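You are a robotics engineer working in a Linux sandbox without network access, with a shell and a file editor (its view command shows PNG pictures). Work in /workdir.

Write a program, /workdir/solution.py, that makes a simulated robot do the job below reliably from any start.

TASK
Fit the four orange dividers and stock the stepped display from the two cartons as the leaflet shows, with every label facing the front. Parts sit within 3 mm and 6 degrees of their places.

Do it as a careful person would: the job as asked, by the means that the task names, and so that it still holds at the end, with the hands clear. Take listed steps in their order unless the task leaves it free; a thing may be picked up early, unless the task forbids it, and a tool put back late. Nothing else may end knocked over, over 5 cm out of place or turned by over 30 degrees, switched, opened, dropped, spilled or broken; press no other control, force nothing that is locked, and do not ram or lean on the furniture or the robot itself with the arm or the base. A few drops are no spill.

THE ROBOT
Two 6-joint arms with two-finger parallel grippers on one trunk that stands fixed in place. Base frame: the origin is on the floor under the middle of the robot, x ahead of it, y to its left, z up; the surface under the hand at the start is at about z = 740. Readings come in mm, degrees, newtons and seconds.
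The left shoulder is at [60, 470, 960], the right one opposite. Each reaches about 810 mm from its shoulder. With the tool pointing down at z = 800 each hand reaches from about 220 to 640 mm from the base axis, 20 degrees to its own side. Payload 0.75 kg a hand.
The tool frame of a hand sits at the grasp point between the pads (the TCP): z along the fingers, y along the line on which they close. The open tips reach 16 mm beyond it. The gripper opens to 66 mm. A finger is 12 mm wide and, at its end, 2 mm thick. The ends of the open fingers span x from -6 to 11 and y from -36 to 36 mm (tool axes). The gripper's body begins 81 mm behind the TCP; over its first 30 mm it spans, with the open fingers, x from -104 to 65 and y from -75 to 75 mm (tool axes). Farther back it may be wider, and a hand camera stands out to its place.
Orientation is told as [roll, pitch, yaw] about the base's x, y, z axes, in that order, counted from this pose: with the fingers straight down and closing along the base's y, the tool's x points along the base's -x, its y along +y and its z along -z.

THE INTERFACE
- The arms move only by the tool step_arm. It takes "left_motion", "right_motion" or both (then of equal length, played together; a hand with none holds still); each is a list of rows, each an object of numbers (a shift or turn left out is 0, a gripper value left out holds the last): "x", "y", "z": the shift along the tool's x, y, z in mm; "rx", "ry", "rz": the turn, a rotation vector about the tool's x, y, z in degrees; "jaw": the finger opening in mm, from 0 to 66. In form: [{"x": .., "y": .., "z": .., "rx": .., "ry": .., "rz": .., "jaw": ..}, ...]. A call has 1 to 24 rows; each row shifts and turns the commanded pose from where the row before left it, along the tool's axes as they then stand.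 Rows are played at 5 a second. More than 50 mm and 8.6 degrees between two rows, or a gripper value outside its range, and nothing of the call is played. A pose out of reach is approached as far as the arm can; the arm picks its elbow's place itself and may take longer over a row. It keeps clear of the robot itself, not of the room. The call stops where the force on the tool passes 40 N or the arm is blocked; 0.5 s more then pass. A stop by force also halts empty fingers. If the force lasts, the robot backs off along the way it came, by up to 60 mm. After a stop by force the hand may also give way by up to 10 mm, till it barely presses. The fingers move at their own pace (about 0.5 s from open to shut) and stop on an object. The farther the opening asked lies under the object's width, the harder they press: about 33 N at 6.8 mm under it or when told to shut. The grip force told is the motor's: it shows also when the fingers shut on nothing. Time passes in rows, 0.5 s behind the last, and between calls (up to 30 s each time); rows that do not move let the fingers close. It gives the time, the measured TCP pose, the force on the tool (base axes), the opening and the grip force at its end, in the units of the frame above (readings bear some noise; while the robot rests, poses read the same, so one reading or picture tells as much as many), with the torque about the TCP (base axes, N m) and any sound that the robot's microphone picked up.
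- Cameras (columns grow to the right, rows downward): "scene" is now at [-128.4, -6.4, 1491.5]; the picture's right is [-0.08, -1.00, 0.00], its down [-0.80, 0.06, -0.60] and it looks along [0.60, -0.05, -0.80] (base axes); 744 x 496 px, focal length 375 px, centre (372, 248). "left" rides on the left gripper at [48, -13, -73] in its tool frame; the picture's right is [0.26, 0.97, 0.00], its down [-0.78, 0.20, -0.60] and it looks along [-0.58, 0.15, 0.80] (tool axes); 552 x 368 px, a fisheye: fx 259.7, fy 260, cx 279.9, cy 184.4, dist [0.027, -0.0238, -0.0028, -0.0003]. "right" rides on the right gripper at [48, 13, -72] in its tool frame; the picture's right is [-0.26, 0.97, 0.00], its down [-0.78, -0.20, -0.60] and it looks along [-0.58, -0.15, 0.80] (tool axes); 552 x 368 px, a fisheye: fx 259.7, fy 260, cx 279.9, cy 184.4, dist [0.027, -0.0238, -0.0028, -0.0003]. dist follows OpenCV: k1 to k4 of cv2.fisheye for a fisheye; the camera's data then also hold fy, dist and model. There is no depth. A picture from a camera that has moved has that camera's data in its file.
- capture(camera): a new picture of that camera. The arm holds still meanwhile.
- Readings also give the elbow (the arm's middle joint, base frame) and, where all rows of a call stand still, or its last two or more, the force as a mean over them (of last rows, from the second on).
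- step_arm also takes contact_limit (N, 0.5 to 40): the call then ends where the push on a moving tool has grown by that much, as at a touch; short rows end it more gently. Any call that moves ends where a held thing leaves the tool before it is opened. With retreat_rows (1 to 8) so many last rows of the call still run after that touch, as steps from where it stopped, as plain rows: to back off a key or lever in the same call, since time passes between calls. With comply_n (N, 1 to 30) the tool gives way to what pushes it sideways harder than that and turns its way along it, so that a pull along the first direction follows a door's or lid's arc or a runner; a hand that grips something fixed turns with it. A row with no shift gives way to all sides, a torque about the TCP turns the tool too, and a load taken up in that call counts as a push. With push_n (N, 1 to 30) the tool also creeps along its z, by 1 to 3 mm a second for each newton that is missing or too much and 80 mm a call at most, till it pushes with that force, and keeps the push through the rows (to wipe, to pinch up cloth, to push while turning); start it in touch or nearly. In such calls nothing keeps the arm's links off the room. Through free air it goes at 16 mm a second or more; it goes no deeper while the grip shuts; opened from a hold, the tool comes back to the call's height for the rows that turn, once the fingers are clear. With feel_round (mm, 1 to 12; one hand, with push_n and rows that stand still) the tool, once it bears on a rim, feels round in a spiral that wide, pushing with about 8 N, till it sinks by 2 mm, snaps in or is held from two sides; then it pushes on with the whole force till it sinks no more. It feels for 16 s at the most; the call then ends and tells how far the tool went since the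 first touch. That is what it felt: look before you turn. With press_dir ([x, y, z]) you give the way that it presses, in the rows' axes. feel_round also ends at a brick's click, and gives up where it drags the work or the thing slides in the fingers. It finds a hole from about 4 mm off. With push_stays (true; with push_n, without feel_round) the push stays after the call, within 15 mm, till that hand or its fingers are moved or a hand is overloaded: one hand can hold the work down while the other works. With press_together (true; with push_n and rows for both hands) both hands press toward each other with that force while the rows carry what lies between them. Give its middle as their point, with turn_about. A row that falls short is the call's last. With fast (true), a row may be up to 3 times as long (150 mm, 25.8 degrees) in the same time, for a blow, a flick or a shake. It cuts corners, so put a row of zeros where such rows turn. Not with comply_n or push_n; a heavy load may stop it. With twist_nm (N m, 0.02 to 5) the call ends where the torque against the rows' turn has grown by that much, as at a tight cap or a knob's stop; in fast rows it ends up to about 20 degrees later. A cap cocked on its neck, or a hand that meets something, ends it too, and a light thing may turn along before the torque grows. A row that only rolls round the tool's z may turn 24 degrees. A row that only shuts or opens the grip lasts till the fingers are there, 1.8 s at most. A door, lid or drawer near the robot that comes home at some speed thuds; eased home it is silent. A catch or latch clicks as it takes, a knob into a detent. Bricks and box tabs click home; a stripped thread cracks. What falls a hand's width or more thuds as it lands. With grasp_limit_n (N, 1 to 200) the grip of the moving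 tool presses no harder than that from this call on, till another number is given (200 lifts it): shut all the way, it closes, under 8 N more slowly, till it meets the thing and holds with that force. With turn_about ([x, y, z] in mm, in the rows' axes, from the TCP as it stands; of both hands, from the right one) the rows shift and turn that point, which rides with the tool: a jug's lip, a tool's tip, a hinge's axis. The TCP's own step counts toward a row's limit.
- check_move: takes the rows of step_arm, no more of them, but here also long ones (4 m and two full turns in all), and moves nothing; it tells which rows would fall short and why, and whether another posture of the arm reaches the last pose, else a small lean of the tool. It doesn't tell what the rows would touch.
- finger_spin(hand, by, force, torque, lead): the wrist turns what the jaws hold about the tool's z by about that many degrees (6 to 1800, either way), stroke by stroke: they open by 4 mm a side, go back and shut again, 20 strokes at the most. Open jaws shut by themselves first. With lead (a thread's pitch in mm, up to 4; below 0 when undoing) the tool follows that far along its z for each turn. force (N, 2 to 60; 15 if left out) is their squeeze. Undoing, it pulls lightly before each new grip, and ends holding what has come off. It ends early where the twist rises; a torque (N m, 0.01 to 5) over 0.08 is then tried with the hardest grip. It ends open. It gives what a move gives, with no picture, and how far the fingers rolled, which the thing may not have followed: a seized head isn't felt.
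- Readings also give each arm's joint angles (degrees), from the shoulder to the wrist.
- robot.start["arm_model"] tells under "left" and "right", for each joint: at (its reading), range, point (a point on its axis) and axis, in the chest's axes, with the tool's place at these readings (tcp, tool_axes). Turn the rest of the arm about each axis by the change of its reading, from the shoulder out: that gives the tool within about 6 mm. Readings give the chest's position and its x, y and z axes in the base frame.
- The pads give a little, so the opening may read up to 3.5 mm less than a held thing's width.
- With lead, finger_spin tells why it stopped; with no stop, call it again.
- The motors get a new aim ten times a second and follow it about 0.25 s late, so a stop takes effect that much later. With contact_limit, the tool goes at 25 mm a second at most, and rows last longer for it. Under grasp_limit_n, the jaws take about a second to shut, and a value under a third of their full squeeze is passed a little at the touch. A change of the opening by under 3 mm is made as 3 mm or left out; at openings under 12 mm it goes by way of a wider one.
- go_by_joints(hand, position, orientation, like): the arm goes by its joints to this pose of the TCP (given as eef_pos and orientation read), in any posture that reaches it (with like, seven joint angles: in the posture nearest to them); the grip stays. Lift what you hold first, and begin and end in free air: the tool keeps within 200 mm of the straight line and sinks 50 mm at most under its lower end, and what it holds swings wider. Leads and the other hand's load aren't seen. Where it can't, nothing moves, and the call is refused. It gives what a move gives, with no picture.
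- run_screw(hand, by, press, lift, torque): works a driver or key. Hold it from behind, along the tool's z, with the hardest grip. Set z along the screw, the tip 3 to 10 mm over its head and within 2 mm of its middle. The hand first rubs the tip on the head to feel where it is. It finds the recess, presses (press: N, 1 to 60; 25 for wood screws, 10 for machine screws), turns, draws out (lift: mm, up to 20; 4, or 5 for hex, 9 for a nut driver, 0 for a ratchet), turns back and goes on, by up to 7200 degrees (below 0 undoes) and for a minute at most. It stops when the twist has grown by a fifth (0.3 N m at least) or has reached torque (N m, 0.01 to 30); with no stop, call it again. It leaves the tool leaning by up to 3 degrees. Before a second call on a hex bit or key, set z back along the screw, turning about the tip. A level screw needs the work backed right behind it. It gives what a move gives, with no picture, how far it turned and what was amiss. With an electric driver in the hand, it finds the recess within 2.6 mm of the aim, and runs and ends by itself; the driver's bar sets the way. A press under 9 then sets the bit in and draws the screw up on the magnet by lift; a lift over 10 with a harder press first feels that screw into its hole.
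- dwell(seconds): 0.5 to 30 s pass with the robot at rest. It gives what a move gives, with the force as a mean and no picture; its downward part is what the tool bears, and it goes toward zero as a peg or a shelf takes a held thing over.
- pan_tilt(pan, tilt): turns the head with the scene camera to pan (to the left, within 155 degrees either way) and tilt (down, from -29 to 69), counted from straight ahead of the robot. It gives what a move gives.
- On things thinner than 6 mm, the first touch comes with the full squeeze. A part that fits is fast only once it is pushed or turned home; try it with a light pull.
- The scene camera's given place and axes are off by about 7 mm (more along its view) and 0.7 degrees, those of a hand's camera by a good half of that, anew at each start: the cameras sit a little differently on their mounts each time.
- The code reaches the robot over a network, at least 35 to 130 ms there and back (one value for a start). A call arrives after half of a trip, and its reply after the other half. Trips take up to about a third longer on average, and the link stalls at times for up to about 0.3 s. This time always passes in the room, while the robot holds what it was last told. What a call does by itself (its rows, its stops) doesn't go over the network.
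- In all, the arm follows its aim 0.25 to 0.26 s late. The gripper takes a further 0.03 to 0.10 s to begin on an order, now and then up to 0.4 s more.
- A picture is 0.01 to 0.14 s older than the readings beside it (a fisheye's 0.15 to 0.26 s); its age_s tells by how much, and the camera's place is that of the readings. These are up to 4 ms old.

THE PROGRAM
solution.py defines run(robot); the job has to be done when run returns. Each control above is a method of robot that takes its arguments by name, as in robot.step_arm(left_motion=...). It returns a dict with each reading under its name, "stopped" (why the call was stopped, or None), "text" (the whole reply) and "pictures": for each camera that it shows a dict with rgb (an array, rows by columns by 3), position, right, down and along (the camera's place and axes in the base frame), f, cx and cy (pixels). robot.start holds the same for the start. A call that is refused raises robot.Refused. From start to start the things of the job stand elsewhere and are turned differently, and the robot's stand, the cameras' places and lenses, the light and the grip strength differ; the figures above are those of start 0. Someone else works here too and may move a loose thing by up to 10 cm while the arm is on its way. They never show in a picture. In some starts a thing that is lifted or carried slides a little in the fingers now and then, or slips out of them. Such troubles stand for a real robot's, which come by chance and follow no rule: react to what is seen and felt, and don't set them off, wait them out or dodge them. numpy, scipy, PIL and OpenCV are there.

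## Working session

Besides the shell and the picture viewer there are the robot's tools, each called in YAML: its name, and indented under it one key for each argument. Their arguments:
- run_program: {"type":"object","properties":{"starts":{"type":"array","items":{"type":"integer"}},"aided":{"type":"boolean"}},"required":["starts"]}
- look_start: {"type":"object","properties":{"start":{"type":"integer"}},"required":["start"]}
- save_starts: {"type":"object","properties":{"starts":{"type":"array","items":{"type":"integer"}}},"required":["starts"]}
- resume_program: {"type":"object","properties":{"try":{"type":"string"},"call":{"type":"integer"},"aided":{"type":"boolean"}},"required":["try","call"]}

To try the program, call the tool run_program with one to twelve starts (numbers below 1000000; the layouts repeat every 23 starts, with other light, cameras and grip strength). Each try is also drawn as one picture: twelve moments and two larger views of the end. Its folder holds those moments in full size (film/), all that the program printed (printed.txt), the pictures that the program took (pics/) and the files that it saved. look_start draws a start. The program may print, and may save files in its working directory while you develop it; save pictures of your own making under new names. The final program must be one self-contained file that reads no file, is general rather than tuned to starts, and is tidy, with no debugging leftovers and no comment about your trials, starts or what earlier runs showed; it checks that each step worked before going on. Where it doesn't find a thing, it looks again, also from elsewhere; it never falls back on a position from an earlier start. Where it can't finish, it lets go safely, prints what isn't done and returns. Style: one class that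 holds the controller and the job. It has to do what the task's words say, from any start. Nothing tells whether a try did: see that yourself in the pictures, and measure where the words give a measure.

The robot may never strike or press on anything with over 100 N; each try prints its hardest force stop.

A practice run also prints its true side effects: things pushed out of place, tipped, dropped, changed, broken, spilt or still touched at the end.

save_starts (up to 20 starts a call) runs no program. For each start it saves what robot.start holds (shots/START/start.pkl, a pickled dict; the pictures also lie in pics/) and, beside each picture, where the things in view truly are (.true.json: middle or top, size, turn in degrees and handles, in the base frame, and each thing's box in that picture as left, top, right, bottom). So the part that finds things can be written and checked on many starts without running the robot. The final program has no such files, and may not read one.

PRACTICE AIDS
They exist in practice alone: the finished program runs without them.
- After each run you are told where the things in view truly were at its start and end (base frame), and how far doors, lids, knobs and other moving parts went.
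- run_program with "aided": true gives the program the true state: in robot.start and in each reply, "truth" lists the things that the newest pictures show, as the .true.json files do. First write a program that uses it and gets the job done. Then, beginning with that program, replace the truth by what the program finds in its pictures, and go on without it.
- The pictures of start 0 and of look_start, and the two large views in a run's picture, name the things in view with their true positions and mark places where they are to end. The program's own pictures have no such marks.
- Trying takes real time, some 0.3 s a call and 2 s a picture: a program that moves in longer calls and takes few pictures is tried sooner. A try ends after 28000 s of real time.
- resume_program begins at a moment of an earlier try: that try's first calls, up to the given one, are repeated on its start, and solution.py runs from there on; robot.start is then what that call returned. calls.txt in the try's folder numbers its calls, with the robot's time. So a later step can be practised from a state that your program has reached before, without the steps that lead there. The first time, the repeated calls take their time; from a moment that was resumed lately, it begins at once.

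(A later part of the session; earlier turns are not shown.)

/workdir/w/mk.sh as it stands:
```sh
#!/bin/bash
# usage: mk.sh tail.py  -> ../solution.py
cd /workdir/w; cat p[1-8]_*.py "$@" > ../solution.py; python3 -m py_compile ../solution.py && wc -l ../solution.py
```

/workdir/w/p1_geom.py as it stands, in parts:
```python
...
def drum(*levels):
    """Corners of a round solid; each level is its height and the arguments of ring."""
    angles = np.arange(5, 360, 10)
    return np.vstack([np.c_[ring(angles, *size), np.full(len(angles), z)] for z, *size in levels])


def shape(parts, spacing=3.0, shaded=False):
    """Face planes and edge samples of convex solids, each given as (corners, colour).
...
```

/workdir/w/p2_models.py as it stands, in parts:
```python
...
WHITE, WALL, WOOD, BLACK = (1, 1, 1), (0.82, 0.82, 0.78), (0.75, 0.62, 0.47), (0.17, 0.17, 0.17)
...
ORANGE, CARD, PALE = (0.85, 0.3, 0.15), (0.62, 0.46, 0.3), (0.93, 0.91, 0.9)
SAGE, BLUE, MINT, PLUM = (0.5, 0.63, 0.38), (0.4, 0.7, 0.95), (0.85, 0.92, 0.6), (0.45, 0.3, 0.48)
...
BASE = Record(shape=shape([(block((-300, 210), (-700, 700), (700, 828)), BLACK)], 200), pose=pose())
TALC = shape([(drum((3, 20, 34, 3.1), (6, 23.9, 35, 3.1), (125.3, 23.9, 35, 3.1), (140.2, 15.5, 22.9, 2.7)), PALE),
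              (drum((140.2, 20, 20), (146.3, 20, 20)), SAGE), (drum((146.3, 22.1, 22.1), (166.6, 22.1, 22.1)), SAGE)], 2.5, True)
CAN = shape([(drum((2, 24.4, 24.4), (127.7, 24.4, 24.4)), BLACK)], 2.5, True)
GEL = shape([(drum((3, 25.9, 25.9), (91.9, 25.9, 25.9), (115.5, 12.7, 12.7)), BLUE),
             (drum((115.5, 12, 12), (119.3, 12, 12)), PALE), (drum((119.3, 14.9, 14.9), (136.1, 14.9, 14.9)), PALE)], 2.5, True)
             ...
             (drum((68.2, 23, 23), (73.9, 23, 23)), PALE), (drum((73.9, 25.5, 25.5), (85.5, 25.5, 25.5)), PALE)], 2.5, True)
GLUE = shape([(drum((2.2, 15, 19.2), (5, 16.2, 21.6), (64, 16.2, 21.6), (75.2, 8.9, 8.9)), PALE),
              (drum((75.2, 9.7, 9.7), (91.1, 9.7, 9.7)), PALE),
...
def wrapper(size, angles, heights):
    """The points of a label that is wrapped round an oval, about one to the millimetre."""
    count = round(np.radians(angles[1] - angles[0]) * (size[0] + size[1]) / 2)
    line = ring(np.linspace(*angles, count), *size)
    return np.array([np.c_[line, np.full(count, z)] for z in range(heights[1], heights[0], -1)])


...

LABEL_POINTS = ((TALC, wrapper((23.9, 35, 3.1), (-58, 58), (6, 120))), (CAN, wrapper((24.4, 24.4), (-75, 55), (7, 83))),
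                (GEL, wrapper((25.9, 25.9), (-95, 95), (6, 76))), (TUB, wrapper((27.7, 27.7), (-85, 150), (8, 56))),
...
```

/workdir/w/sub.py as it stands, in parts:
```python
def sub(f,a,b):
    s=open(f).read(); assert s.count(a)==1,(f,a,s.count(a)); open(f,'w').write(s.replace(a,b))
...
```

```bash
cd /workdir/w; cat p8_job.py; cat rec.py e9.py res.py
```

```text
    # -------------------------------------------------------------- looking at a thing

    def on_display(self, thing):
        spot = carry(inverse(self.display.pose), thing.pose[:3, 3])
        return np.all((DISPLAY.low < spot)[:2] & (spot < DISPLAY.high)[:2])

    def surroundings(self, thing):
        """What may hide a standing thing; the slots of the rest are not known exactly enough to tell what they hide."""
        if thing.shape is not DIVIDER or self.on_display(thing):
            return self.obstacles(thing)
        return self.obstacles(thing) + [Record(shape=COLLAR, pose=pose((*thing.pose[:2, 3], TABLE), Z * heading(thing.pose)))]

    def look(self, hand, thing, span, any_heading=False):
        """Finds a standing thing in a new picture; tells whether it is where it was thought to be."""
        view = self.snap(hand)
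        shelved = self.on_display(thing)
        if shelved:
            fit([view], [self.display], [], self.obstacles(), (6, 4, 3, 2, 2))
        rise = 2.5 if not shelved else 1.5 if thing.shape is DIVIDER else 0.4
        found = locate(view, thing, self.surroundings(thing), span, rise, any_heading)
        if found.match < 0.3 and found.label < 0.65:
            return False
        if any_heading:
            thing.known = found.label > 0.6 or not thing.shape.labels
        thing.pose = found.pose
        if thing.shape.period == 180 or thing.shape is CAN and any_heading:
            toward = thing.pose[:3, 3] - shoulder(hand)
            if (thing.pose[:3, 0] @ toward if thing.shape is CAN else thing.pose[0, 0]) < 0:
                thing.pose = turned(thing.pose, 180)
        return True

    def viewpoints(self, thing):
        """Hands and poses from which to see a thing, each with its cost and the spots on the thing that it sees."""
        form, scenery = thing.shape, self.obstacles()
        sides = ring(np.arange(0, 360, 15), 1, 1)
        spots = np.array([(*side * form.high[:2], form.high[2] * share) for side in sides for share in (0.2, 0.35, 0.5)])
        normals = np.repeat(np.c_[sides, np.zeros(len(sides))], 3, 0)
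        if form in (BOX, DIVIDER):
            spots[:, 2], normals[:] = form.high[2], Z
        spots, normals = carry(thing.pose, spots), normals @ thing.pose[:3, :3].T
        middle, out = carry(thing.pose, form.middle), []
        for hand, mount in MOUNTS.items():
            for azimuth, pitch, distance in spread(range(-100, 101, 20), (-10, 0, 12, 28, 44), (150, 185, 220)):
                tool = tool_pose((0, 0, 0), azimuth, pitch)
                eye = middle - distance * (tool @ mount)[:3, 2]
                tool = shifted(tool, eye - (tool @ mount)[:3, 3])
                cost = self.strain(hand, tool) / 4 + distance / 300 + max(0, pitch - 12) / 25 + 0.2 * self.arms[hand].parked
                if np.isfinite(cost):
                    facing = (normals * unit(eye - spots)).sum(1) > 0.35
                    clear = cast(eye, unit(spots - eye), scenery)[0] > norm(spots - eye) - 8
                    out.append(Record(hand=hand, tool=tool, cost=cost, sees=facing & clear))
        return out, 1 - 0.6 * normals[:, 0]

    def inspect(self, thing, span=15):
        """Looks at a thing from above and from several sides, till its place and its front are known."""
        options, interest = self.viewpoints(thing)
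        seen = False
        for _ in range(4):
            options.sort(key=lambda option: option.cost - 1.5 * (option.sees @ interest / 20) ** 0.5)
            while options and self.clearance(options[0].hand, joints_for(options[0].hand, options[0].tool),
                                             OPEN, self.obstacles()) < 16:
                options.pop(0)
            if not options:
                break
            best = options.pop(0)
            self.visit(best.hand, best.tool, OPEN)
            seen = self.look(best.hand, thing, min(span, 8) if seen else span, any_heading=not thing.known) or seen
            if seen and thing.known:
                break
            interest = interest * np.where(best.sees, 0.15, 1)
        if not seen:
            raise Trouble(f'the {thing.shape.name} is not where it was')

    def watch_load(self, hand, standing=False):
        """Sees how the held thing sits in the fingers.

        Its swing about the grip is hard to see, so that is measured against a picture in which it still stands.
        """
        thing, view = self.arms[hand].held, self.snap(hand)
        thing.pose = view.tool @ thing.in_hand
        scenery = self.obstacles(thing)
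        if self.on_display(thing):
            fit([view], [self.display], [], scenery + [thing], (6, 4, 3, 2, 2))
        if standing:
            seen, axis = locate_held(view, thing, scenery), view.tool[:3, 1]
            swing = axis * (difference(seen.pose, thing.pose)[3:] @ axis)
            thing.skew = inverse(seen.pose) @ nudged(seen.pose, np.r_[0, 0, 0, swing], carry(seen.pose, thing.grasp.spot))
            thing.expected = seen.match
        else:
            thing.pose = thing.pose @ inverse(thing.skew)
            seen = locate_held(view, thing, scenery, thing.expected)
        thing.pose = seen.pose @ thing.skew
        thing.in_hand = inverse(view.tool) @ thing.pose

    # -------------------------------------------------------------- planning

    def stations(self, thing):
        """Poses on the free table at which a thing can be set down and taken anew."""
        spots = [(x, y, TABLE) for x in (280, 340, 400) for y in range(-300, 301, 75)]
        others = [self.display] + self.obstacles(thing)[2:]
        spots = [spot for spot in spots if gaps(spot + Z[None] * 10, others, 200)[0] > 45 + norm(thing.shape.high[:2])]
        return [] if thing.shape is DIVIDER else [pose(spot, Z * turn) for spot in spots for turn in range(-180, 180, 20)]

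    def room(self, hand, thing, tool, grasp, jaw):
        """The least gap between the hand and other things as it comes to a thing or leaves it."""
        poses = np.array([tool, backed(tool, grasp, STAND_OFF / 2), backed(tool, grasp), shifted(tool, Z * LIFT / 2)])
        return min(self.clearance(hand, joints, jaw, self.obstacles(thing)) for joints in joints_for(hand, poses))

    def opening(self, hand, thing, tool, grasp):
        """The opening that keeps the fingers farthest from both the thing and its neighbours."""
        jaws = np.minimum(grasp.width + np.array([10, 14, 18, 24]), OPEN)
        return max(jaws, key=lambda jaw: min((jaw - grasp.width) / 2, self.room(hand, thing, tool, grasp, jaw) + jaw / 100))

    def plan(self, thing, goal, direct=True):
        """The first leg of the cheapest way to take a thing to its goal, directly or by a station on the table."""
        form = thing.shape
        frames = np.array([thing.pose, goal] + self.stations(thing))
        options = [(hand, grasp) for hand in SIDES for grasp in form.grasps]
        costs = np.full((len(frames), len(options)), np.inf)
        for rows in (slice(2), slice(2, None)):
            for hand, columns in zip(SIDES, np.split(np.arange(len(options)), 2)):
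                useful = np.isfinite(costs[:2, columns]).any(0) | (rows.stop == 2)
                strains = self.strain(hand, frames[rows, None, None] @ form.tools[useful]) @ (1, 0.25, 0.25)
                costs[rows, columns[useful]] = strains + np.array([grasp.cost / 2 for grasp in form.grasps])[useful]
        useful = np.flatnonzero(np.isfinite(costs[:2]).any(0))
        options, costs, checked = [options[k] for k in useful], costs[:, useful], set()
        while options:
            first, second = costs[0] + costs[1:], costs[1] + costs[1:]
            totals = first.min(1) + np.r_[0 if direct else np.inf, second[1:].min(1) + 1.5]
            best = totals.argmin()
            if not np.isfinite(totals[best]):
                break
            there, onward = first[best].argmin(), second[best].argmin()
            fresh = {(0, there), (best + 1, there)} | ({(best + 1, onward), (1, onward)} if best else set())
            if fresh <= checked:
                hand, grasp = options[there]
                return Record(thing=thing, hand=hand, grasp=grasp, target=frames[best + 1], last=not best, cost=totals[best])
            for row, column in fresh - checked:
                hand, grasp = options[column]
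                gap = self.room(hand, thing, frames[row] @ grasp.tool, grasp, grasp.width + 11)
                costs[row, column] += np.inf if gap < 2.5 else max(0, 11 - gap) ** 2 / 35
            checked |= fresh
        return None

    # -------------------------------------------------------------- taking and setting down

    def pick(self, hand, thing, grasp):
        arm, form = self.arms[hand], thing.shape
        tool = thing.pose @ grasp.tool
        self.visit(hand, backed(tool, grasp), self.opening(hand, thing, tool, grasp))
        if not self.look(hand, thing, 7):
            raise Trouble(f'the {form.name} is not where it was')
        tool = thing.pose @ grasp.tool
        self.glide(hand, backed(tool, grasp, 0.6 * STAND_OFF), stride=7)
        for again in range(4):
            self.glide(hand, backed(tool, grasp, 8), tool, stride=5 if again else 8)
            miss = difference(self.tool(hand), tool)[:3] @ tool[:3, :3]
            self.trace('reach', miss.round(1))  # DEV
            if np.all(np.abs(miss) < (2.5, 1.5, 2.5)):
                break
        self.send(hand, [], 0, rest=7, grasp_limit_n=form.squeeze)
        if abs(arm.jaw - grasp.width + 1.5) > (6 if grasp.width > 10 else 2.2):
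            raise Trouble(f'the fingers closed to {arm.jaw} mm on the {form.name}')
        here = self.tool(hand)
        arm.held, thing.in_hand = thing, inverse(here) @ thing.pose
        thing.in_hand[1, 3] -= carry(thing.in_hand, grasp.spot)[1]
        thing.grasp, thing.origin = grasp, thing.pose
        self.watch_load(hand, standing=True)
        self.glide(hand, shifted(here, Z * LIFT / 2), pulled_in(hand, shifted(here, Z * LIFT)), rest=0)

    def holding(self, hand, grasp, target):
        """The tool pose that sets the held thing upright on the target, or leaning where the hand has no room for that."""
        thing, planned = self.arms[hand].held, target @ grasp.tool
        exact, jaw = target @ inverse(thing.in_hand), self.arms[hand].jaw + 10
        wanted = min(self.room(hand, thing, planned, grasp, jaw) - 2, 6)
        for share in (0, 0.25, 0.5, 0.75, 1):
            tool = nudged(exact, np.r_[0, 0, 0, share * difference(exact, planned)[3:] * [1, 1, 0]], target[:3, 3])
            tool[2, 3] += target[2, 3] + thing.shape.low[2] - carry(tool @ thing.in_hand, thing.shape.corners)[:, 2].min()
            if np.isfinite(self.strain(hand, tool)) and self.room(hand, thing, tool, grasp, jaw) > wanted:
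                break
        return tool

    def miss(self, hand, target):
        """How far the foot of the held thing is from the target."""
        return (target - self.tool(hand) @ self.arms[hand].held.in_hand)[:3, 3]

    def hover(self, hand, grasp, target, height, tolerance):
        """Lowers the held thing to just over the target, again and again till it comes to rest there."""
        tool = self.holding(hand, grasp, target)
        aim = shifted(tool @ self.arms[hand].held.in_hand, Z * height)
        for hop in range(16):
            self.glide(hand, *(shifted(tool, Z * (height + rise)) for rise in (7, 0)), stride=4.6)
            miss = self.miss(hand, aim)
            self.trace('hop', miss.round(1), difference(self.tool(hand), tool)[3:].round(1))  # DEV
            if norm(miss[:2]) < tolerance + 0.07 * hop and abs(miss[2]) < 1.3 + 0.07 * hop:
                return tool
        raise Trouble(f'the {hand} arm does not come to rest over the place')

    def put(self, hand, grasp, target, tolerance):
        """Sets the held thing down, or into its slot, once it is seen to hang right over the target."""
        thing, planned = self.arms[hand].held, target @ grasp.tool
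        slot = SLOT_DEPTH + 4 if thing.shape is DIVIDER else 0
        self.visit(hand, pulled_in(hand, shifted(planned, Z * LIFT)))
        self.glide(hand, shifted(planned, Z * (slot + 14)), rest=3)
        self.watch_load(hand)
        for _ in range(4):
            if slot:
                self.seat(hand, self.holding(hand, grasp, target))
            else:
                self.hover(hand, grasp, target, 2, tolerance)
            self.send(hand, [], rest=1)
            self.watch_load(hand)
            miss = self.miss(hand, target)
            self.trace('miss', miss.round(1))  # DEV
            if miss[2] > -4.5 and (lean(thing.pose) < 5 if slot else norm(miss[:2]) < 2 * tolerance):
                break
        self.release(hand, grasp, target)

    def seat(self, hand, tool):
        """Lowers a divider, and lifts it again till it sinks into its slot."""
        target, offset = tool @ self.arms[hand].held.in_hand, np.zeros(3)
        self.glide(hand, shifted(tool, Z * (SLOT_DEPTH + 6)), stride=4, free=False)
        for hop in range(14):
            rises = SLOT_DEPTH + np.array([7, 2, -7][hop == 0:])
            self.glide(hand, *(shifted(tool, offset + Z * rise) for rise in rises), stride=4.6, free=False)
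            miss = self.miss(hand, target)
            self.trace('hop', miss.round(1), difference(self.tool(hand), tool)[3:].round(1))  # DEV
            if -miss[2] < SLOT_DEPTH - 3:
                self.glide(hand, shifted(tool, offset / 2 - Z * 4), stride=4, free=False)
                self.trace('seat', self.miss(hand, target).round(1))  # DEV
                if self.miss(hand, target)[2] > -4.5:
                    return
            offset[:2] += 0.5 * miss[:2]
        raise Trouble('the divider does not go into its slot')

    def release(self, hand, grasp, target):
        arm = self.arms[hand]
        thing, here = arm.held, self.tool(hand)
        left_at = here @ thing.in_hand
        thing.pose = pose((*left_at[:2, 3], target[2, 3]), Z * heading(left_at))
        self.send(hand, [], self.opening(hand, thing, here, grasp), rest=3)
        arm.held = None
        self.glide(hand, backed(here, grasp), rest=3)

    # -------------------------------------------------------------- the job

    def is_home(self, thing, place, tolerance):
        """Whether a thing is within so many millimetres and twice as many degrees of a place; a slot guides its divider."""
        off = difference(self.display.pose @ place.pose, thing.pose)
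        tolerance = 4 if thing.shape is DIVIDER else tolerance
        return norm(off[:2]) < tolerance and abs(off[2]) < 3 and abs(wrapped(off[5], thing.shape.period)) < 2 * tolerance

    def choose(self, place):
        """Gives the place one of the free things of its kind, so that the others can reach their places too."""
        places = [other for other in self.places if other.shape is place.shape and other.thing is None]
        taken = [other.thing for other in self.places]
        free = [thing for thing in self.things if thing.shape is place.shape and thing not in taken]
        if not free:
            raise Trouble(f'no {place.shape.name} is in sight')
        costs = np.zeros((len(places), len(free)))
        for row, column in np.ndindex(costs.shape if len(free) > 1 else (0, 0)):
            leg = self.plan(free[column], self.display.pose @ places[row].pose)
            costs[row, column] = (leg.cost if leg else 30) * (1.5 if places[row] is place else 1) - 100 * (places[row] is place)
        pairs = dict(zip(*linear_sum_assignment(costs)))
        place.thing = free[pairs[places.index(place)]]

    def make_room(self, thing):
        """Plans to set aside a neighbour that may keep the hand from a thing."""
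        taken = [place.thing for place in self.places]
        near = [other for other in self.things if hasattr(other.shape, 'grasps') and other not in taken
                and norm(other.pose[:2, 3] - thing.pose[:2, 3]) < 150]
        for other in sorted(near, key=lambda other: other.pose[0, 3] / 2 + norm(other.pose[:2, 3] - thing.pose[:2, 3])
                            - other.shape.high[2]):
            place = next(place for place in self.places if place.shape is other.shape and place.thing is None)
            if leg := self.plan(other, self.display.pose @ place.pose, direct=False):
                return leg
        raise Trouble(f'the {thing.shape.name} cannot be brought to its place')

    def fill(self, place):
        """Brings a thing to the place, and takes it up again till it is seen to stand there exactly."""
        if place.thing is None:
            self.choose(place)
        thing, correction, misses = place.thing, np.zeros(6), 0
        for _ in range(9):
            if not thing.known:
                self.inspect(thing)
            if self.is_home(thing, place, min(1.3 + 0.25 * misses, 2.3)):
                thing.home = True
                return
            goal = self.display.pose @ place.pose
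            leg = self.plan(thing, nudged(goal, correction)) or self.make_room(thing)
            self.trace('leg', leg)  # DEV
            self.pick(leg.hand, leg.thing, leg.grasp)
            self.put(leg.hand, leg.grasp, leg.target, 0.7 if leg.last else 6)
            if leg.last:
                if thing.shape is not DIVIDER or not self.look(leg.hand, thing, 5):
                    self.inspect(thing, 7)
                correction += np.clip(difference(thing.pose, goal), -3, 3) * [0.5, 0.5, 0, 0, 0, 0.5] * (thing.shape is not DIVIDER)
                misses += 1
        raise Trouble(f'the {place.shape.name} does not stay in its place')

    def list_places(self):
        """The places in the leaflet's order, and within each of its steps the farthest first."""
        def distance(place):
            return min(norm((self.display.pose @ place.pose)[:2, 3] - shoulder(hand)[:2]) for hand in SIDES)

        steps = [[Record(shape=form, pose=pose(spot), thing=None, troubles=0) for form, *spot in step] for step in STEPS]
        self.places = [place for step in steps for place in sorted(step, key=distance, reverse=True)]

    def open_places(self):
        return [place for place in self.places if not (place.thing and place.thing.home)]

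    def recheck(self):
        """Looks once more at everything in the display that nothing lies on."""
        for place in self.places:
            covered = any(np.allclose(other.pose[:3, 3], place.pose[:3, 3] + Z * BOX.high[2], atol=1) for other in self.places)
            if place.thing and place.thing.home and not covered:
                place.thing.home = False
                self.inspect(place.thing, 7)
                place.thing.home = self.is_home(place.thing, place, 2.6)

    def let_go(self, hand):
        """Puts back what the hand still holds, and takes the hand clear."""
        arm = self.arms[hand]
        thing = arm.held
        if thing and arm.jaw > thing.grasp.width - (8 if thing.grasp.width > 10 else 3):
            self.glide(hand, pulled_in(hand, shifted(self.tool(hand), Z * 25)), free=False)
            self.put(hand, thing.grasp, thing.origin, 6)
        elif not arm.parked:
            here, arm.held = self.tool(hand), None
            self.things = [other for other in self.things if other is not thing]
            self.send(hand, [], min(max(arm.jaw + 12, 30), OPEN), rest=3)
            self.glide(hand, pulled_in(hand, shifted(here @ pose(-20 * Z), Z * 30)), free=False)
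        self.park(hand)

    def work(self):
        """Fills the places in their order; after any trouble it frees the hands and surveys the table anew."""
        checked = fresh = False
        for _ in range(60):
            waiting = [place for place in self.open_places() if place.troubles < 5]
            if not waiting and checked:
                return
            try:
                if not fresh:
                    for hand in SIDES:
                        self.let_go(hand)
                    self.survey()
                    fresh = True
                if waiting:
                    checked = False
                    self.fill(waiting[0])
                else:
                    self.recheck()
                    checked = True
            except Trouble as trouble:
                print(f'Looking again: {trouble}.')
                fresh = False
                for place in waiting[:1]:
                    place.troubles += 1

    def run(self):
        self.find_display()
        self.survey(close=False)
        for hand in SIDES:
            self.calibrate(hand)
        self.list_places()
        self.work()
        for hand in SIDES:
            self.let_go(hand)
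        for place in self.open_places():
            print(f'Not done: the {place.shape.name} at {place.pose[:2, 3]} in the display.')


import pickle, time, io, glob, os, traceback
np.set_printoptions(suppress=True, precision=2, linewidth=200)
SHAPES = {k: v for k, v in list(globals().items()) if isinstance(v, Record) and hasattr(v, 'planes')}
class Pk(pickle.Pickler):
    def persistent_id(s, o):
        if isinstance(o, Record):
            for k, v in SHAPES.items():
                if v is o: return k
            if hasattr(o, 'planes'): return 'F1' if o is FINGERS[1] else 'F-1' if o is FINGERS[-1] else None
    def reducer_override(s, o):
        if type(o) is Record: return types_ns, (), vars(o)
        return NotImplemented
from argparse import Namespace as types_ns
class Up(pickle.Unpickler):
    def persistent_load(s, k): return FINGERS[int(k[1:])] if k in ('F1', 'F-1') else SHAPES[k]
    def find_class(s, m, n): return Record if n == 'Namespace' else super().find_class(m, n)
def dumps(o): f = io.BytesIO(); Pk(f).dump(o); return f.getvalue()
def loads_(b): return Up(io.BytesIO(b)).load()
class Rec:
    """records all calls"""
    def __init__(s, robot): s.r = robot; s.start = robot.start; s.Refused = robot.Refused; s.log = [('start', {}, robot.start)]; s.truth = robot.start.get('truth'); s.base = 0; s.seen = {}
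    def __getattr__(s, name):
        def call(**k):
            rep = getattr(s.r, name)(**k); s.log.append((name, k, rep))
            if rep.get('truth'):
                s.truth = rep['truth']
                if k.get('camera') == 'scene': s.seen = dict(enumerate(s.truth))
            return rep
        return call
    @property
    def n(s): return len(s.log) - 1 + s.base
NAMES = {'shelf divider': DIVIDER, 'divider rest': REST, 'shallow carton': CARTON, 'baby talc bottle': TALC, 'body spray can': CAN, 'blue gel bottle': GEL,
         'mint toothpaste box': BOX, 'cotton swab tub': TUB, 'school glue bottle': GLUE}
def from_truth(tr):
    return [Record(shape=NAMES[t['name']], pose=pose((*t['centre'][:2], t['foot_top_z'][0]), (0, 0, t['yaw'] + 90)), known=False, tilt=t['tilt'], centre=t['centre']) for t in tr if t['name'] in NAMES]
def vs_truth(r, form, frame):
    c = [t for t in from_truth(r.truth or []) if t.shape is form]
    if not c: return ''
    mid = carry(frame, Z * form.high[2] / 2); t = min(c, key=lambda t: norm(t.centre - mid))
    return 'true-est %s yaw %.1f tilt %d z0 %d' % ((t.centre - mid).round(1), wrapped(heading(t.pose) - heading(frame), form.period), t.tilt, t.pose[2, 3])
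_locate, _held = locate, locate_held
LAST = Record()
def locate(*a): LAST.found = _locate(*a); return LAST.found
def locate_held(*a): LAST.found = _held(*a); return LAST.found
class Dev(Stocker):
    looks, states = [], {}
    def state(s): return dumps({k: v for k, v in vars(s).items() if k != 'robot'})
    def mark(s): Dev.states[s.robot.n] = s.state()
    def trace(s, tag, *a):
        if tag == 'leg':
            l = a[0]; g = l.grasp.tool; T = l.target @ g
            a = (l.thing.shape.name, l.hand, 'pitch %.0f az %.0f' % (np.degrees(np.arccos(-g[2, 2])), heading(T @ pose(turn=Y * 180))), g[:3, 3], 'to', l.target[:3, 3].round(), l.last, round(l.cost, 1), 't', round(time.time() - T0))
            print('#%d' % s.robot.n, end=' ')
        else: print('     ', end='')
        print(tag, *a)
    def keep(s, kind, hand, thing, args, before):
        Dev.looks.append(dict(kind=kind, hand=hand, index=s.things.index(thing), args=args, state=before, n=s.robot.n, after=thing.pose))
    def look(s, hand, thing, span, any_heading=False):
        b = s.state(); ok = super().look(hand, thing, span, any_heading); f = LAST.found; s.keep('look', hand, thing, (span, any_heading), b)
        home = [p for p in s.places if p.thing is thing]; off = difference(s.display.pose @ home[0].pose, thing.pose) if home else [99]
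        print('   #%d look %s %s m %.2f l %.2f' % (s.robot.n, thing.shape.name, ok, f.match, f.label), vs_truth(s.robot, thing.shape, f.pose), 'OFF %s' % off[[0, 1, 2, 5]].round(1) if norm(off[:3]) < 20 else '')
        return ok
    def watch_load(s, hand, standing=False):
        thing = s.arms[hand].held; b = s.state(); old = thing.in_hand; out = super().watch_load(hand, standing); s.keep('held', hand, thing, (standing,), b)
        if standing: print('      skew', difference(np.eye(4), thing.skew)[3:].round(1), end='')
        print('   #%d held jaw %.1f m %.2f moved %s lean %.1f' % (s.robot.n, s.arms[hand].jaw, LAST.found.match, difference(old @ pose(thing.grasp.spot), thing.in_hand @ pose(thing.grasp.spot)).round(1), lean(thing.pose)), vs_truth(s.robot, thing.shape, thing.pose))
        return out
    def fill(s, place): s.mark(); return super().fill(place)
    def survey(s, close=True):
        s.mark(); n = s.robot.n; super().survey(close); tr = from_truth(s.robot.seen.values()); out = []
        for f in s.things:
            c = [norm(t.pose[:2, 3] - f.pose[:2, 3]) for t in tr if t.shape is f.shape]
            if not f.home: out.append('%s %s' % (getattr(f.shape, 'name', 'box')[:4], '%.0f' % min(c) if c else f.pose[:3, 3].round()))
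        print('#%d survey' % n, *out)
    def pick(s, *a): s.mark(); return super().pick(*a)
    def put(s, *a): s.mark(); return super().put(*a)
T0 = time.time()
def session(robot, body, resume=None):
    r = Rec(robot)
    if resume:
        s = Dev.__new__(Dev); L = pickle.load(open(glob.glob('/workdir/runs/%s*/log.pkl' % resume[0])[0], 'rb')); vars(s).update(loads_(L['states'][resume[1]])); s.robot = r; r.base = resume[1]
    else: s = Dev(r)
    try: body(r, s)
    except Exception: traceback.print_exc(file=sys.stdout)
    finally:
        s.mark(); print('calls', r.n, 'time', round(time.time() - T0))
        for _, _, rep in r.log:
            for p in (rep.get('pictures') or {}).values(): p['rgb'] = cv2.imencode('.png', np.asarray(p['rgb']))[1]
        pickle.dump(dict(log=r.log, base=r.base, looks=Dev.looks, states=Dev.states), open('log.pkl', 'wb'))
import sys
def body(r, s):
    if not s.places: return s.run()
    s.work()
    for h in SIDES: s.let_go(h)
    print('open', [p.shape.name for p in s.open_places()])
def run(robot): session(robot, body, RESUME)
RESUME = None
RESUME=('013',257)
```

```bash
cd /workdir/w; cat ev.py mkset.py see.py rel.py dry.py sub.py resid.py dev.py
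```

```text
# usage: ev.py KIND NAMES [runs] -> replays looks, writes ev_<tag>.pkl, prints a summary
from dev import *
import dev, multiprocessing as mp
Y0={3:-100,7:0,16:100,22:0}
def one(k,drawit=False):
    s=Stocker.__new__(Stocker); vars(s).update(loads_(k['state'])); p=dict(k['pic']); p['rgb']=cv2.imdecode(p['rgb'],1)
    s.robot=Record(capture=lambda camera:{'pictures':{camera:p}}); s.trace=lambda *a:None
    t=s.things[k['index']]; got=Record(before=t.pose,known=t.known); a,b=dev.locate,dev.locate_held
    def w(f):
        def g(view,*x,**y): got.view=view; got.found=f(view,*x,**y); return got.found
        return g
    dev.locate,dev.locate_held=w(a),w(b); t0=time.time()
    try: ok=s.look(k['hand'],t,*k['args']) if k['kind']=='look' else s.watch_load(k['hand'],*k['args'])
    finally: dev.locate,dev.locate_held=a,b
    f=got.found; P=f.pose if k['kind']=='look' and not ok else t.pose; mid=carry(P,Z*t.shape.high[2]/2)
    c=[x for x in k['truth'] or [] if names().get(x['name']) is t.shape]; r=Record(run=k['run'],n=k['n'],name=t.shape.name,ok=ok,m=f.match,l=getattr(f,'label',0),dt=time.time()-t0,shelf=bool(s.on_display(t)),known=t.known,hand=k['hand'],args=k['args'],lean=lean(P),err=None)
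    if c:
        x=min(c,key=lambda x:norm(x['centre']-mid)); start=int(k['run'].split('start')[1]); r.tilt=x['tilt']
        if r.shelf: D=pose((512.6,Y0[start],740))@inverse(s.display.pose); P=D@P; mid=carry(D,mid)
        r.err=np.r_[x['centre']-mid,wrapped(x['yaw']+90-heading(P),180 if t.shape is CAN else t.shape.period)]
    if drawit:
        from see import draw
        return draw(s,t,got,240/drawit,drawit,'%s %d m%.2f l%.2f'%(k['run'][9:],k['n'],r.m,r.l))
    return vars(r)
def load(kind=None,only=None):
    out=[]
    for f in sorted(glob.glob('set/*.pkl')):
        for k in pickle.load(open(f,'rb')):
            if kind and k['kind']!=kind: continue
            if only and loads_(k['state'])['things'][k['index']].shape.name not in only: continue
            out.append(k)
    return out
if __name__=='__main__':
    if sys.argv[1]=='draw':
        want=eval(sys.argv[2]); ims=[one(k,int(sys.argv[3])) for k in load() if (int(k['run'].split('start')[1]),k['n']) in want]; save('a.png',grid(ims,min(3,len(ims)))); sys.exit()
    K=load(sys.argv[1],sys.argv[2].split(',') if sys.argv[2]!='all' else None)
    with mp.Pool(2) as P: R=[Record(**r) for r in P.map(one,K,4)]
    pickle.dump([vars(r) for r in R],open('ev.pkl','wb'))
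    for name in sorted({r.name for r in R}):
        for shelf in (False,True):
            G=[r for r in R if r.name==name and r.shelf==shelf and r.err is not None]
            if not G: continue
            if sys.argv[1]=='look':
                bad=[r for r in G if not r.ok or norm(r.err[:2])>(1.9 if shelf else 7.5) or r.known and abs(r.err[3])>3.5]
            else: bad=[r for r in G if abs(r.lean-r.tilt)>1.5 or shelf and norm(r.err[:2])>2.2]
            good=[r for r in G if r not in bad]; E=np.array([r.err*[1,1,1,r.known] for r in good] or np.zeros((1,4)))
            print('%-10s %s n %3d bad %2d mean %s sd %s m10%% %.2f l10%% %.2f t %.1f'%(name,'shelf' if shelf else 'table',len(G),len(bad),E.mean(0).round(1),E.std(0).round(2),np.percentile([r.m for r in good] or [0],10),np.percentile([r.l for r in good] or [0],10),np.mean([r.dt for r in G])))
            if len(sys.argv)>3:
                for r in bad[:int(sys.argv[3])]: print('      (%s,%d) %s m%.2f l%.2f %s lean %.1f/%d'%(r.run[9:],r.n,r.ok,r.m,r.l,r.err.round(1),r.lean,r.tilt))
# collects the looks of runs into set/<run>.pkl : state, picture, truth
from dev import *
os.makedirs('set',exist_ok=True)
for run in sys.argv[1:]:
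    L=runlog(run); b=L.get('base',0); out=[]
    for k in L['looks']:
        rep=L['log'][k['n']-b][2]; cam,p=L['log'][k['n']-b][1]['camera'],None
        st=loads_(k['state']); st['sightings']=[]
        out.append(dict(run=run,n=k['n'],kind=k['kind'],hand=k['hand'],index=k['index'],args=k['args'],state=dumps(st),pic=rep['pictures'][cam],truth=rep.get('truth')))
    pickle.dump(out,open('set/%s.pkl'%run,'wb')); print(run,len(out))
from dev import *
def replay(L,k):
    """redo a look; returns stocker, thing, view, found"""
    global locate, locate_held
    import dev
    s=revive(L,k['state'],k['n']); t=s.things[k['index']]; got=Record()
    a,b=dev.locate,dev.locate_held
    def w(f):
        def g(view,*x): got.view=view; got.found=f(view,*x); return got.found
        return g
    dev.locate,dev.locate_held=w(a),w(b); got.before=t.pose
    try: got.ok=s.look(k['hand'],t,*k['args']) if k['kind']=='look' else s.watch_load(k['hand'],*k['args'])
    finally: dev.locate,dev.locate_held=a,b
    return s,t,got
def draw(s,t,got,sc=2,size=150,text=''):
    v=got.view; c=project(v,carry(got.found.pose,t.shape.middle)); x=int(np.clip(c[0]-size,0,552-2*size)); y=int(np.clip(c[1]-size,0,368-2*size)) if size<184 else 0
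    im=show(v,[got.found,s.display],s.obstacles(t)+v.blockers+[got.found],sc if size<184 else 1.3,roi=(x,y,x+2*size,y+2*size) if size<184 else None); cv2.putText(im,text,(4,16),0,.55,(255,255,0),2); return im
if __name__=='__main__':
    L=runlog(sys.argv[1]); ims=[]; want=eval(sys.argv[2]); size=int(sys.argv[3]) if len(sys.argv)>3 else 120
    for k in L['looks']:
        if k['n'] in want:
            s,t,got=replay(L,k); f=got.found; ims.append(draw(s,t,got,240/size,size,'%d %s m%.2f l%.2f'%(k['n'],k['kind'],f.match,getattr(f,'label',0))))
            print(k['n'],difference(got.before,f.pose),np.sqrt(np.diag(f.doubt)))
    save('a.png',grid(ims,min(3,len(ims))))
from dev import *
L=runlog(sys.argv[1]); b=L.get('base',0); name=sys.argv[2]; lo,hi=int(sys.argv[3]),int(sys.argv[4]); A={a.n:a for a in aims_of(L)}; prev=None; T=None
for n in range(lo,hi+1):
    k,a,rep=L['log'][n-b]; tr=[(t['centre'],t['tilt'],t['yaw']) for t in rep.get('truth') or [] if name in t['name']]
    if n in A: a=A[n]; T=chain(a.hand,a.read)[-1]
    if tr and T is not None: tr=min(tr,key=lambda t:norm(t[0]-T[:3,3]))
    if n in A:
        print(n,a.hand[0],len(a.cmd),'t%.1f'%a.time,'c-r',(a.cmd[-1]-a.read).round(1),'tcp',T[:3,3].round(1),'F',a.force.round(),'jaw',a.jaw,tr,(a.stopped or '')[:60]); prev=T
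    else: print(n,k,tr)
from dev import *
LAY=pickle.load(open('lay.pkl','rb'))
PACK={'left':[(TALC,80,45,35),(TALC,80,-50,-50),(BOX,-10,0,0),(BOX,-85,0,0)],'right':[(CAN,85,45,60),(CAN,85,-45,-45),(GEL,0,-45,70),(TUB,0,45,-65),(TUB,-85,-45,40),(GLUE,-85,45,-55)]}
def world(n):
    st=pickle.load(open(f'../shots/{n}/start.pkl','rb')); s=Stocker(Fake(st)); s.display.pose=pose((*LAY[n][0][:2,3],740)); tr={}
    for f in glob.glob(f'../shots/{n}/pics/*.true.json'):
        for t in json.load(open(f))['things']: tr[t['name'],tuple(t['centre'])]=t
    s.things=things_of(tr.values())
    for t in s.things:
        t.known=True
        if t.shape is DIVIDER and t.pose[0,0]<0: t.pose=turned(t.pose,180)
    try: s.things=with_cartons(s.things)
    except IndexError: pass
    return s
if __name__=='__main__':
  for n in eval(sys.argv[1]):
    s=world(n); s.list_places(); out=[]; t0=time.time()
    for p in s.places:
        s.choose(p); t=p.thing
        for k in range(5):
            try: leg=s.plan(t,s.display.pose@p.pose) or s.make_room(t)
            except Trouble as e: out.append(p.shape.name[:3].upper()+'-FAIL'); break
            g=leg.grasp.tool; T=leg.target@g
            out.append('%s:%s%d/%d%s(%.1f)'%(leg.thing.shape.name[:3],leg.hand[0],np.degrees(np.arccos(-g[2,2])).round(),g[2,3] if t.shape is not DIVIDER else g[0,3],'' if leg.last else '>',leg.cost)); leg.thing.pose=leg.target
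            if leg.last: break
    print(n,s.display.pose[:2,3].round(),len(s.things),' '.join(out),'%.0fs'%(time.time()-t0),flush=True)
def sub(f,a,b):
    s=open(f).read(); assert s.count(a)==1,(f,a,s.count(a)); open(f,'w').write(s.replace(a,b))
def cut(f,a,b,new):
    s=open(f).read(); i=s.index(a); j=s.index(b,i) if b else len(s); open(f,'w').write(s[:i]+new+s[j:])
# mean edge residual (mm, outward +) by height and side, after each good standing fit
from ev import *
def res(k):
    s=Stocker.__new__(Stocker); vars(s).update(loads_(k['state'])); p=dict(k['pic']); p['rgb']=cv2.imdecode(p['rgb'],1)
    s.robot=Record(capture=lambda camera:{'pictures':{camera:p}}); t=s.things[k['index']]; got=Record(); a=dev.locate
    def g(view,*x): got.view=view; got.found=a(view,*x); return got.found
    dev.locate=g; ok=s.look(k['hand'],t,*k['args']); dev.locate=a
    if not ok: return None
    v,f=got.view,got.found; m=outline(v,f,s.obstacles(t)+v.blockers); P=carry(f.pose,f.shape.edge[m.index]); off,found=find_edges(v,project(v,P),m,4)
    mm=off*norm(P-v.pose[:3,3])/260; al=unit(f.shape.along[m.index]); right=np.sign((P-f.pose[:3,3])@np.cross(f.pose[:3,3]-v.pose[:3,3],Z)); far=np.sign((P-f.pose[:3,3])[:,:2]@(f.pose[:3,3]-v.pose[:3,3])[:2])
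    kind=np.where(abs(al[:,2])>.5,0,np.where(far>0,1,2)); z=f.shape.edge[m.index][:,2]
    return t.shape.name,np.c_[z,kind,right,mm][found]
if __name__=='__main__':
    K=load('look',sys.argv[1].split(','))[::int(sys.argv[2])]
    with mp.Pool(2) as P: R=[r for r in P.map(res,K,2) if r]
    for name in sorted({r[0] for r in R}):
        print(name); A=[r[1] for r in R if r[0]==name]; allz=np.vstack(A)
        for lo in np.arange(0,allz[:,0].max(),15):
            w=[(np.median(l[:,3])+np.median(r[:,3]))/2 for a in A if len(l:=a[(a[:,1]==0)&(a[:,2]<0)&(a[:,0]>=lo)&(a[:,0]<lo+15)])>1 and len(r:=a[(a[:,1]==0)&(a[:,2]>0)&(a[:,0]>=lo)&(a[:,0]<lo+15)])>1]
            if len(w)>4: print('   side z %3d: %.2f (%.2f..%.2f) n %d'%(lo,np.median(w),*np.percentile(w,[25,75]),len(w)))
        for z in np.unique(allz[allz[:,1]>0,0].round(1)):
            for kind in (1,2):
                w=[np.median(l[:,3]) for a in A if len(l:=a[(a[:,1]==kind)&(abs(a[:,0]-z)<.06)])>3]
                if len(w)>4: print('   rim z %.1f %s: %.2f (%.2f..%.2f) n %d'%(z,'far' if kind==1 else 'near',np.median(w),*np.percentile(w,[25,75]),len(w)))
import sys, pickle, glob, json, os, time
exec(compile(''.join(open(_f).read() for _f in sorted(glob.glob(os.path.dirname(os.path.abspath(__file__))+'/p[1-8]_*.py'))),'/workdir/solution.py','exec'))
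np.set_printoptions(suppress=True, precision=2, linewidth=170)
def loadpic(f):
    f=f[:-4] if f.endswith('.png') else f
    d=json.load(open(f+'.json')); d['rgb']=cv2.imread(f+'.png')[:,:,::-1].copy(); return d
def save(n,im): cv2.imwrite(n,np.ascontiguousarray(im[...,::-1]))
def show(view,things,others=None,sc=2,g=.7,flip=True,roi=None):
    im=np.clip(view.image/np.percentile(view.image[...,1],97)*.9,0,1)**g*255
    im=cv2.resize(im.astype(np.uint8),None,fx=sc,fy=sc,interpolation=cv2.INTER_CUBIC)
    for t in things:
        m=outline(view,t,[o for o in (things if others is None else others) if o is not t]); px=project(view,carry(t.pose,t.shape.edge[m.index]))
        if not len(px): continue
        off,ok=find_edges(view,px,m,2)
        for u,k in zip(px,ok): cv2.circle(im,tuple((((u+.5)*sc-.5)*16).round().astype(int).tolist()),12,(0,255,0) if k else (255,0,0),-1,cv2.LINE_AA,4)
    if roi is not None: im=im[int(roi[1]*sc):int(roi[3]*sc),int(roi[0]*sc):int(roi[2]*sc)]
    return np.ascontiguousarray(im[::-1,::-1]) if flip and view.dist is not None else im
def grid(ims,cols):
    H=max(i.shape[0] for i in ims); W=max(i.shape[1] for i in ims)
    ims=[cv2.copyMakeBorder(i,0,H-i.shape[0],0,W-i.shape[1],0) for i in ims]
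    while len(ims)%cols: ims.append(np.zeros_like(ims[0]))
    return np.vstack([np.hstack(ims[i:i+cols]) for i in range(0,len(ims),cols)])
def edge_ids(form):
    """for each edge sample: the two corner indices (global) and the share between them"""
    out=np.zeros((len(form.edge),3)); base=0
    for k,(c,_) in enumerate(form.parts):
        for i in np.flatnonzero(form.owner==k):
            d=c-form.edge[i]; u=unit(form.along[i]); t=d@u; on=norm(d-t[:,None]*u)<1e-4
            a=np.flatnonzero(on&(t<0)); b=np.flatnonzero(on&(t>0)); a=a[t[a].argmax()]; b=b[t[b].argmin()]
            out[i]=base+a,base+b,-t[a]/(t[b]-t[a])
        base+=len(c)
    return out[:,0].astype(int),out[:,1].astype(int),out[:,2]
def param_rates(make,p,form):
    """d(edge sample)/d(param): (n,3,k)"""
    a,b,t=edge_ids(form); C=form.corners; out=[]
    for k in range(len(p)):
        q=np.array(p,float); q[k]+=.01; D=(np.vstack([x[0] for x in make(q)])-C)/.01; out.append(D[a]*(1-t[:,None])+D[b]*t[:,None])
    return np.stack(out,-1)
def ori2R(o): return Rotation.from_euler('xyz', o, degrees=True).as_matrix() @ np.diag([-1.,1,-1])
def read_pose(rep,h): return pose(rep[h+'_eef_pos'],ori2R(rep[h+'_orientation']))
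def truth_pose(t): return pose((*t['centre'][:2],t['foot_top_z'][0]),(0,0,t['yaw']+90))
def T_(shape,p,**k): return Record(shape=shape,pose=p,guess=p,**k)
class Fake:
    def __init__(s,start): s.start=start
def restore(run):
    L=pickle.load(open(glob.glob(f'../runs/{run}*/log.pkl')[0],'rb')); s=Stocker(Fake(L['log'][0][2]))
    for f in glob.glob(f'../runs/{run}*/recal.pkl'): L.update(pickle.load(open(f,'rb')))
    s.errors,s.sightings,s.display_guess=L['errors'],L['sightings'],L['guess']; s.display.pose=L['display']
    def snap(n):
        s.note([r for k,_,r in L['log'][:n] if k!='capture'][-1]); s.robot.capture=lambda camera:L['log'][n][2]
        c=L['log'][n][1]['camera']
        return make_view(L['log'][n][2]['pictures'][c]) if c=='scene' else s.snap(c)
    L['caps']=[n for n,(k,a,_) in enumerate(L['log']) if k=='capture']
    return s,L,snap

def wire(im,view,T,parts,sc,col=(255,0,0)):
    for c in parts:
        f=shape([(c,BLACK)],1.5); px=project(view,carry(T,f.edge))
        for u in px: cv2.circle(im,tuple((((u+.5)*sc-.5)*16).round().astype(int).tolist()),8,col,-1,cv2.LINE_AA,4)
    return im

def names(): return {'shelf divider': DIVIDER, 'divider rest': REST, 'shallow carton': CARTON, 'baby talc bottle': TALC, 'body spray can': CAN, 'blue gel bottle': GEL,
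         'mint toothpaste box': BOX, 'cotton swab tub': TUB, 'school glue bottle': GLUE}
def things_of(tr): return [T_(names()[t['name']],truth_pose(t),name=t['name']) for t in tr if t['name'] in names()]
def upright(view,centre,size,px=420,g=.8):
    """pinhole crop looking at centre, z up"""
    eye=view.pose[:3,3]; f=unit(centre-eye); r=unit(np.cross(f,Z)); d=np.cross(f,r); a=np.linspace(-size/2,size/2,px)
    P=centre+a[None,:,None]*r+a[:,None,None]*d; im=lookup(view.image,project(view,P),cv2.INTER_CUBIC)
    return (np.clip(im/np.percentile(view.image[...,1],97)*.9,0,1)**g*255).astype(np.uint8)
def with_cartons(th):
    th=[t for t in th if t.name!='shallow carton']
    for n,rel in(('blue gel bottle',pose((0,-45,4),(0,0,70))),('baby talc bottle',pose((80,45,4),(0,0,35)))):
        t=[t for t in th if t.name==n][0]; th.append(T_(CARTON,t.pose@inverse(rel),name='shallow carton'))
    return th
_src=open(os.path.dirname(os.path.abspath(__file__))+'/rec.py').read()
exec(_src[:_src.index('class Rec:')])
def runlog(run):
    L=pickle.load(open(glob.glob(f'/workdir/runs/{run}*/log.pkl')[0],'rb'))
    return L
def picture(L,n):
    k,a,rep=L['log'][n-L.get('base',0)]; p=dict(rep['pictures'][a['camera']])
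    if p['rgb'].ndim<3: p['rgb']=cv2.imdecode(p['rgb'],1)
    return a['camera'],p
def revive(L,state,n=None):
    s=Stocker.__new__(Stocker); vars(s).update(loads_(state)); s.robot=Record(capture=lambda camera:{'pictures':{camera:picture(L,n)[1]}}); s.trace=lambda *a:None
    return s
def aims_of(L):
    """per step_arm call: hand, commanded joints per row, read joints after"""
    log=L['log']; out=[]
    if L.get('base'): st=loads_(L['states'][min(L['states'])]); aim={h:st['arms'][h].aim for h in SIDES}
    else: aim={h:read_pose(log[0][2],h) for h in SIDES}
    for n,(k,a,rep) in enumerate(log):
        if k!='step_arm': continue
        for h in SIDES:
            if h+'_motion' in a:
                P=[]
                for r in a[h+'_motion']: aim[h]=aim[h]@pose([r.get(c,0) for c in 'xyz'],[r.get(c,0) for c in('rx','ry','rz')]); P.append(aim[h])
                out.append(Record(n=n+L.get('base',0),hand=h,cmd=joints_for(h,np.array(P)),q=np.array(rep[h+'_joint angles'])[[0,1,3,4,5,6]],read=joints_for(h,read_pose(rep,h)),jaw=rep[h+'_grip_width'],stopped=rep['stopped'],force=np.array(rep[h+'_wrist_force']),time=rep['time'],text=rep['text']))
    return out
```

```bash
cd /workdir/w; export OMP_NUM_THREADS=1 OPENBLAS_NUM_THREADS=1
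cat > t.py <<'E'
from sub import *
f='p2_models.py'
sub(f,"(125.3, 23.9, 35, 3.1), (140.2, 15.5, 22.9, 2.7)), PALE)","(124.2, 23.9, 35, 3.1), (140.2, 16.2, 23.4, 2.7)), PALE)")
sub(f,"CAN = shape([(drum((2, 24.4, 24.4), (127.7, 24.4, 24.4)), BLACK)], 2.5, True)","CAN = shape([(drum((2, 23.7, 23.7), (76, 23.7, 23.7)), BLACK), (drum((76, 24.4, 24.4), (127.7, 24.4, 24.4)), BLACK)], 2.5, True)")
sub(f,"(drum((3, 25.9, 25.9), (91.9, 25.9, 25.9), (115.5, 12.7, 12.7)), BLUE)","(drum((3, 25, 25), (91.9, 25.8, 25.8), (115.5, 11.9, 11.9)), BLUE)")
sub(f,"(drum((2.2, 15, 19.2), (5, 16.2, 21.6), (64, 16.2, 21.6), (75.2, 8.9, 8.9)), PALE)","(drum((2.5, 13.8, 18), (7, 16.1, 21.4), (63.4, 16.1, 21.4), (75.2, 8.9, 8.9)), PALE)")
sub(f,"(CAN, wrapper((24.4, 24.4), (-75, 55), (7, 83)))","(CAN, wrapper((24.4, 24.4), (-75, 55), (7, 83)) * [0.975, 0.975, 1])")
E
python3 t.py; ./mk.sh rec.py e9.py; (time python3 ev.py look all 4) 2>&1 | tail -60
```

```text
1726 ../solution.py
can        table n  29 bad  0 mean [-0.3  0.4  1.6 -0. ] sd [2.23 1.5  0.83 0.98] m10% 0.58 l10% 0.20 t 1.0
can        shelf n  22 bad  0 mean [ 0.4 -0.1  1.8  0.6] sd [0.34 0.46 0.14 0.89] m10% 0.41 l10% 0.76 t 1.4
divider    table n  42 bad  0 mean [-0.1 -0.4  0.7 -0.1] sd [2.17 2.18 0.77 0.61] m10% 0.52 l10% 0.00 t 0.4
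divider    shelf n  37 bad  4 mean [-0.7 -0.2  1.1  0.1] sd [0.76 0.49 0.5  0.56] m10% 0.46 l10% 0.00 t 0.6
      (16,213) True m0.53 l0.00 [-2.1 -1.   0.7 -0.7] lean 0.4/0
      (16,242) True m0.46 l0.00 [-2.3  0.1  0.8  0.4] lean 1.6/0
      (7,316) True m0.49 l0.00 [-1.7 -1.2  0.9 -0.5] lean 0.9/1
      (7,1005) True m0.44 l0.00 [-1.9 -0.8  0.5  0.8] lean 0.5/0
gel        table n   8 bad  0 mean [-0.3  0.8  1.1 -0.7] sd [2.4  1.13 0.7  0.52] m10% 0.47 l10% 0.83 t 1.3
gel        shelf n  20 bad  2 mean [ 0.5 -0.7  1.5 -0.5] sd [0.34 0.6  0.14 0.9 ] m10% 0.54 l10% 0.80 t 1.4
      (7,522) False m0.24 l0.19 [-10.3  -3.1   1.3  -0.8] lean 0.0/0
      (7,525) False m0.28 l0.54 [-1.   0.3  1.3  5.9] lean 0.0/0
glue       table n   8 bad  0 mean [-1.2  0.3  0.5 -0.3] sd [2.27 1.46 0.51 0.66] m10% 0.49 l10% 0.72 t 1.0
glue       shelf n  12 bad  0 mean [-0.2 -0.8  0.8  0.3] sd [0.26 0.87 0.06 0.38] m10% 0.53 l10% 0.85 t 1.3
talc       table n  34 bad  3 mean [-2.9 -1.9  2.6  0. ] sd [3.09 1.91 1.59 0.3 ] m10% 0.51 l10% 0.01 t 1.3
      (3,174) True m0.60 l0.00 [-6.6 -5.3  5.7 -0.9] lean 0.1/0
      (3,197) True m0.63 l0.00 [-6.9 -5.7  5.7 -1.3] lean 0.1/0
      (3,221) True m0.62 l0.00 [-6.6 -5.2  5.4 -0.5] lean 0.1/0
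talc       shelf n  40 bad  0 mean [0.6 0.4 2.6 0.1] sd [0.44 0.5  0.27 0.3 ] m10% 0.49 l10% 0.49 t 1.5
toothpaste table n  19 bad  0 mean [-0.   0.1  1.6 -0. ] sd [2.84 1.64 1.31 0.25] m10% 0.67 l10% 0.95 t 0.3
toothpaste shelf n  38 bad  2 mean [-0.2  0.8  1.9 -0.1] sd [0.31 0.38 0.36 0.24] m10% 0.70 l10% 0.93 t 0.6
      (22,664) True m0.79 l0.95 [-0.5  2.   2.  -0.3] lean 0.1/0
      (7,808) True m0.72 l0.80 [ 0.1 -4.7  0.8 -0.5] lean 0.2/0
tub        table n  19 bad  0 mean [-0.8  0.7  1.9  0.1] sd [2.5  1.35 0.72 0.3 ] m10% 0.65 l10% 0.67 t 0.8
tub        shelf n  62 bad  1 mean [-0.  -0.2  1.8  0.3] sd [0.29 0.39 0.17 0.46] m10% 0.50 l10% 0.51 t 1.5
      (22,807) True m0.49 l0.36 [-0.3 -0.6  1.6 -7.7] lean 0.1/0

real	3m22.868s
user	6m34.362s
sys	0m4.316s
```

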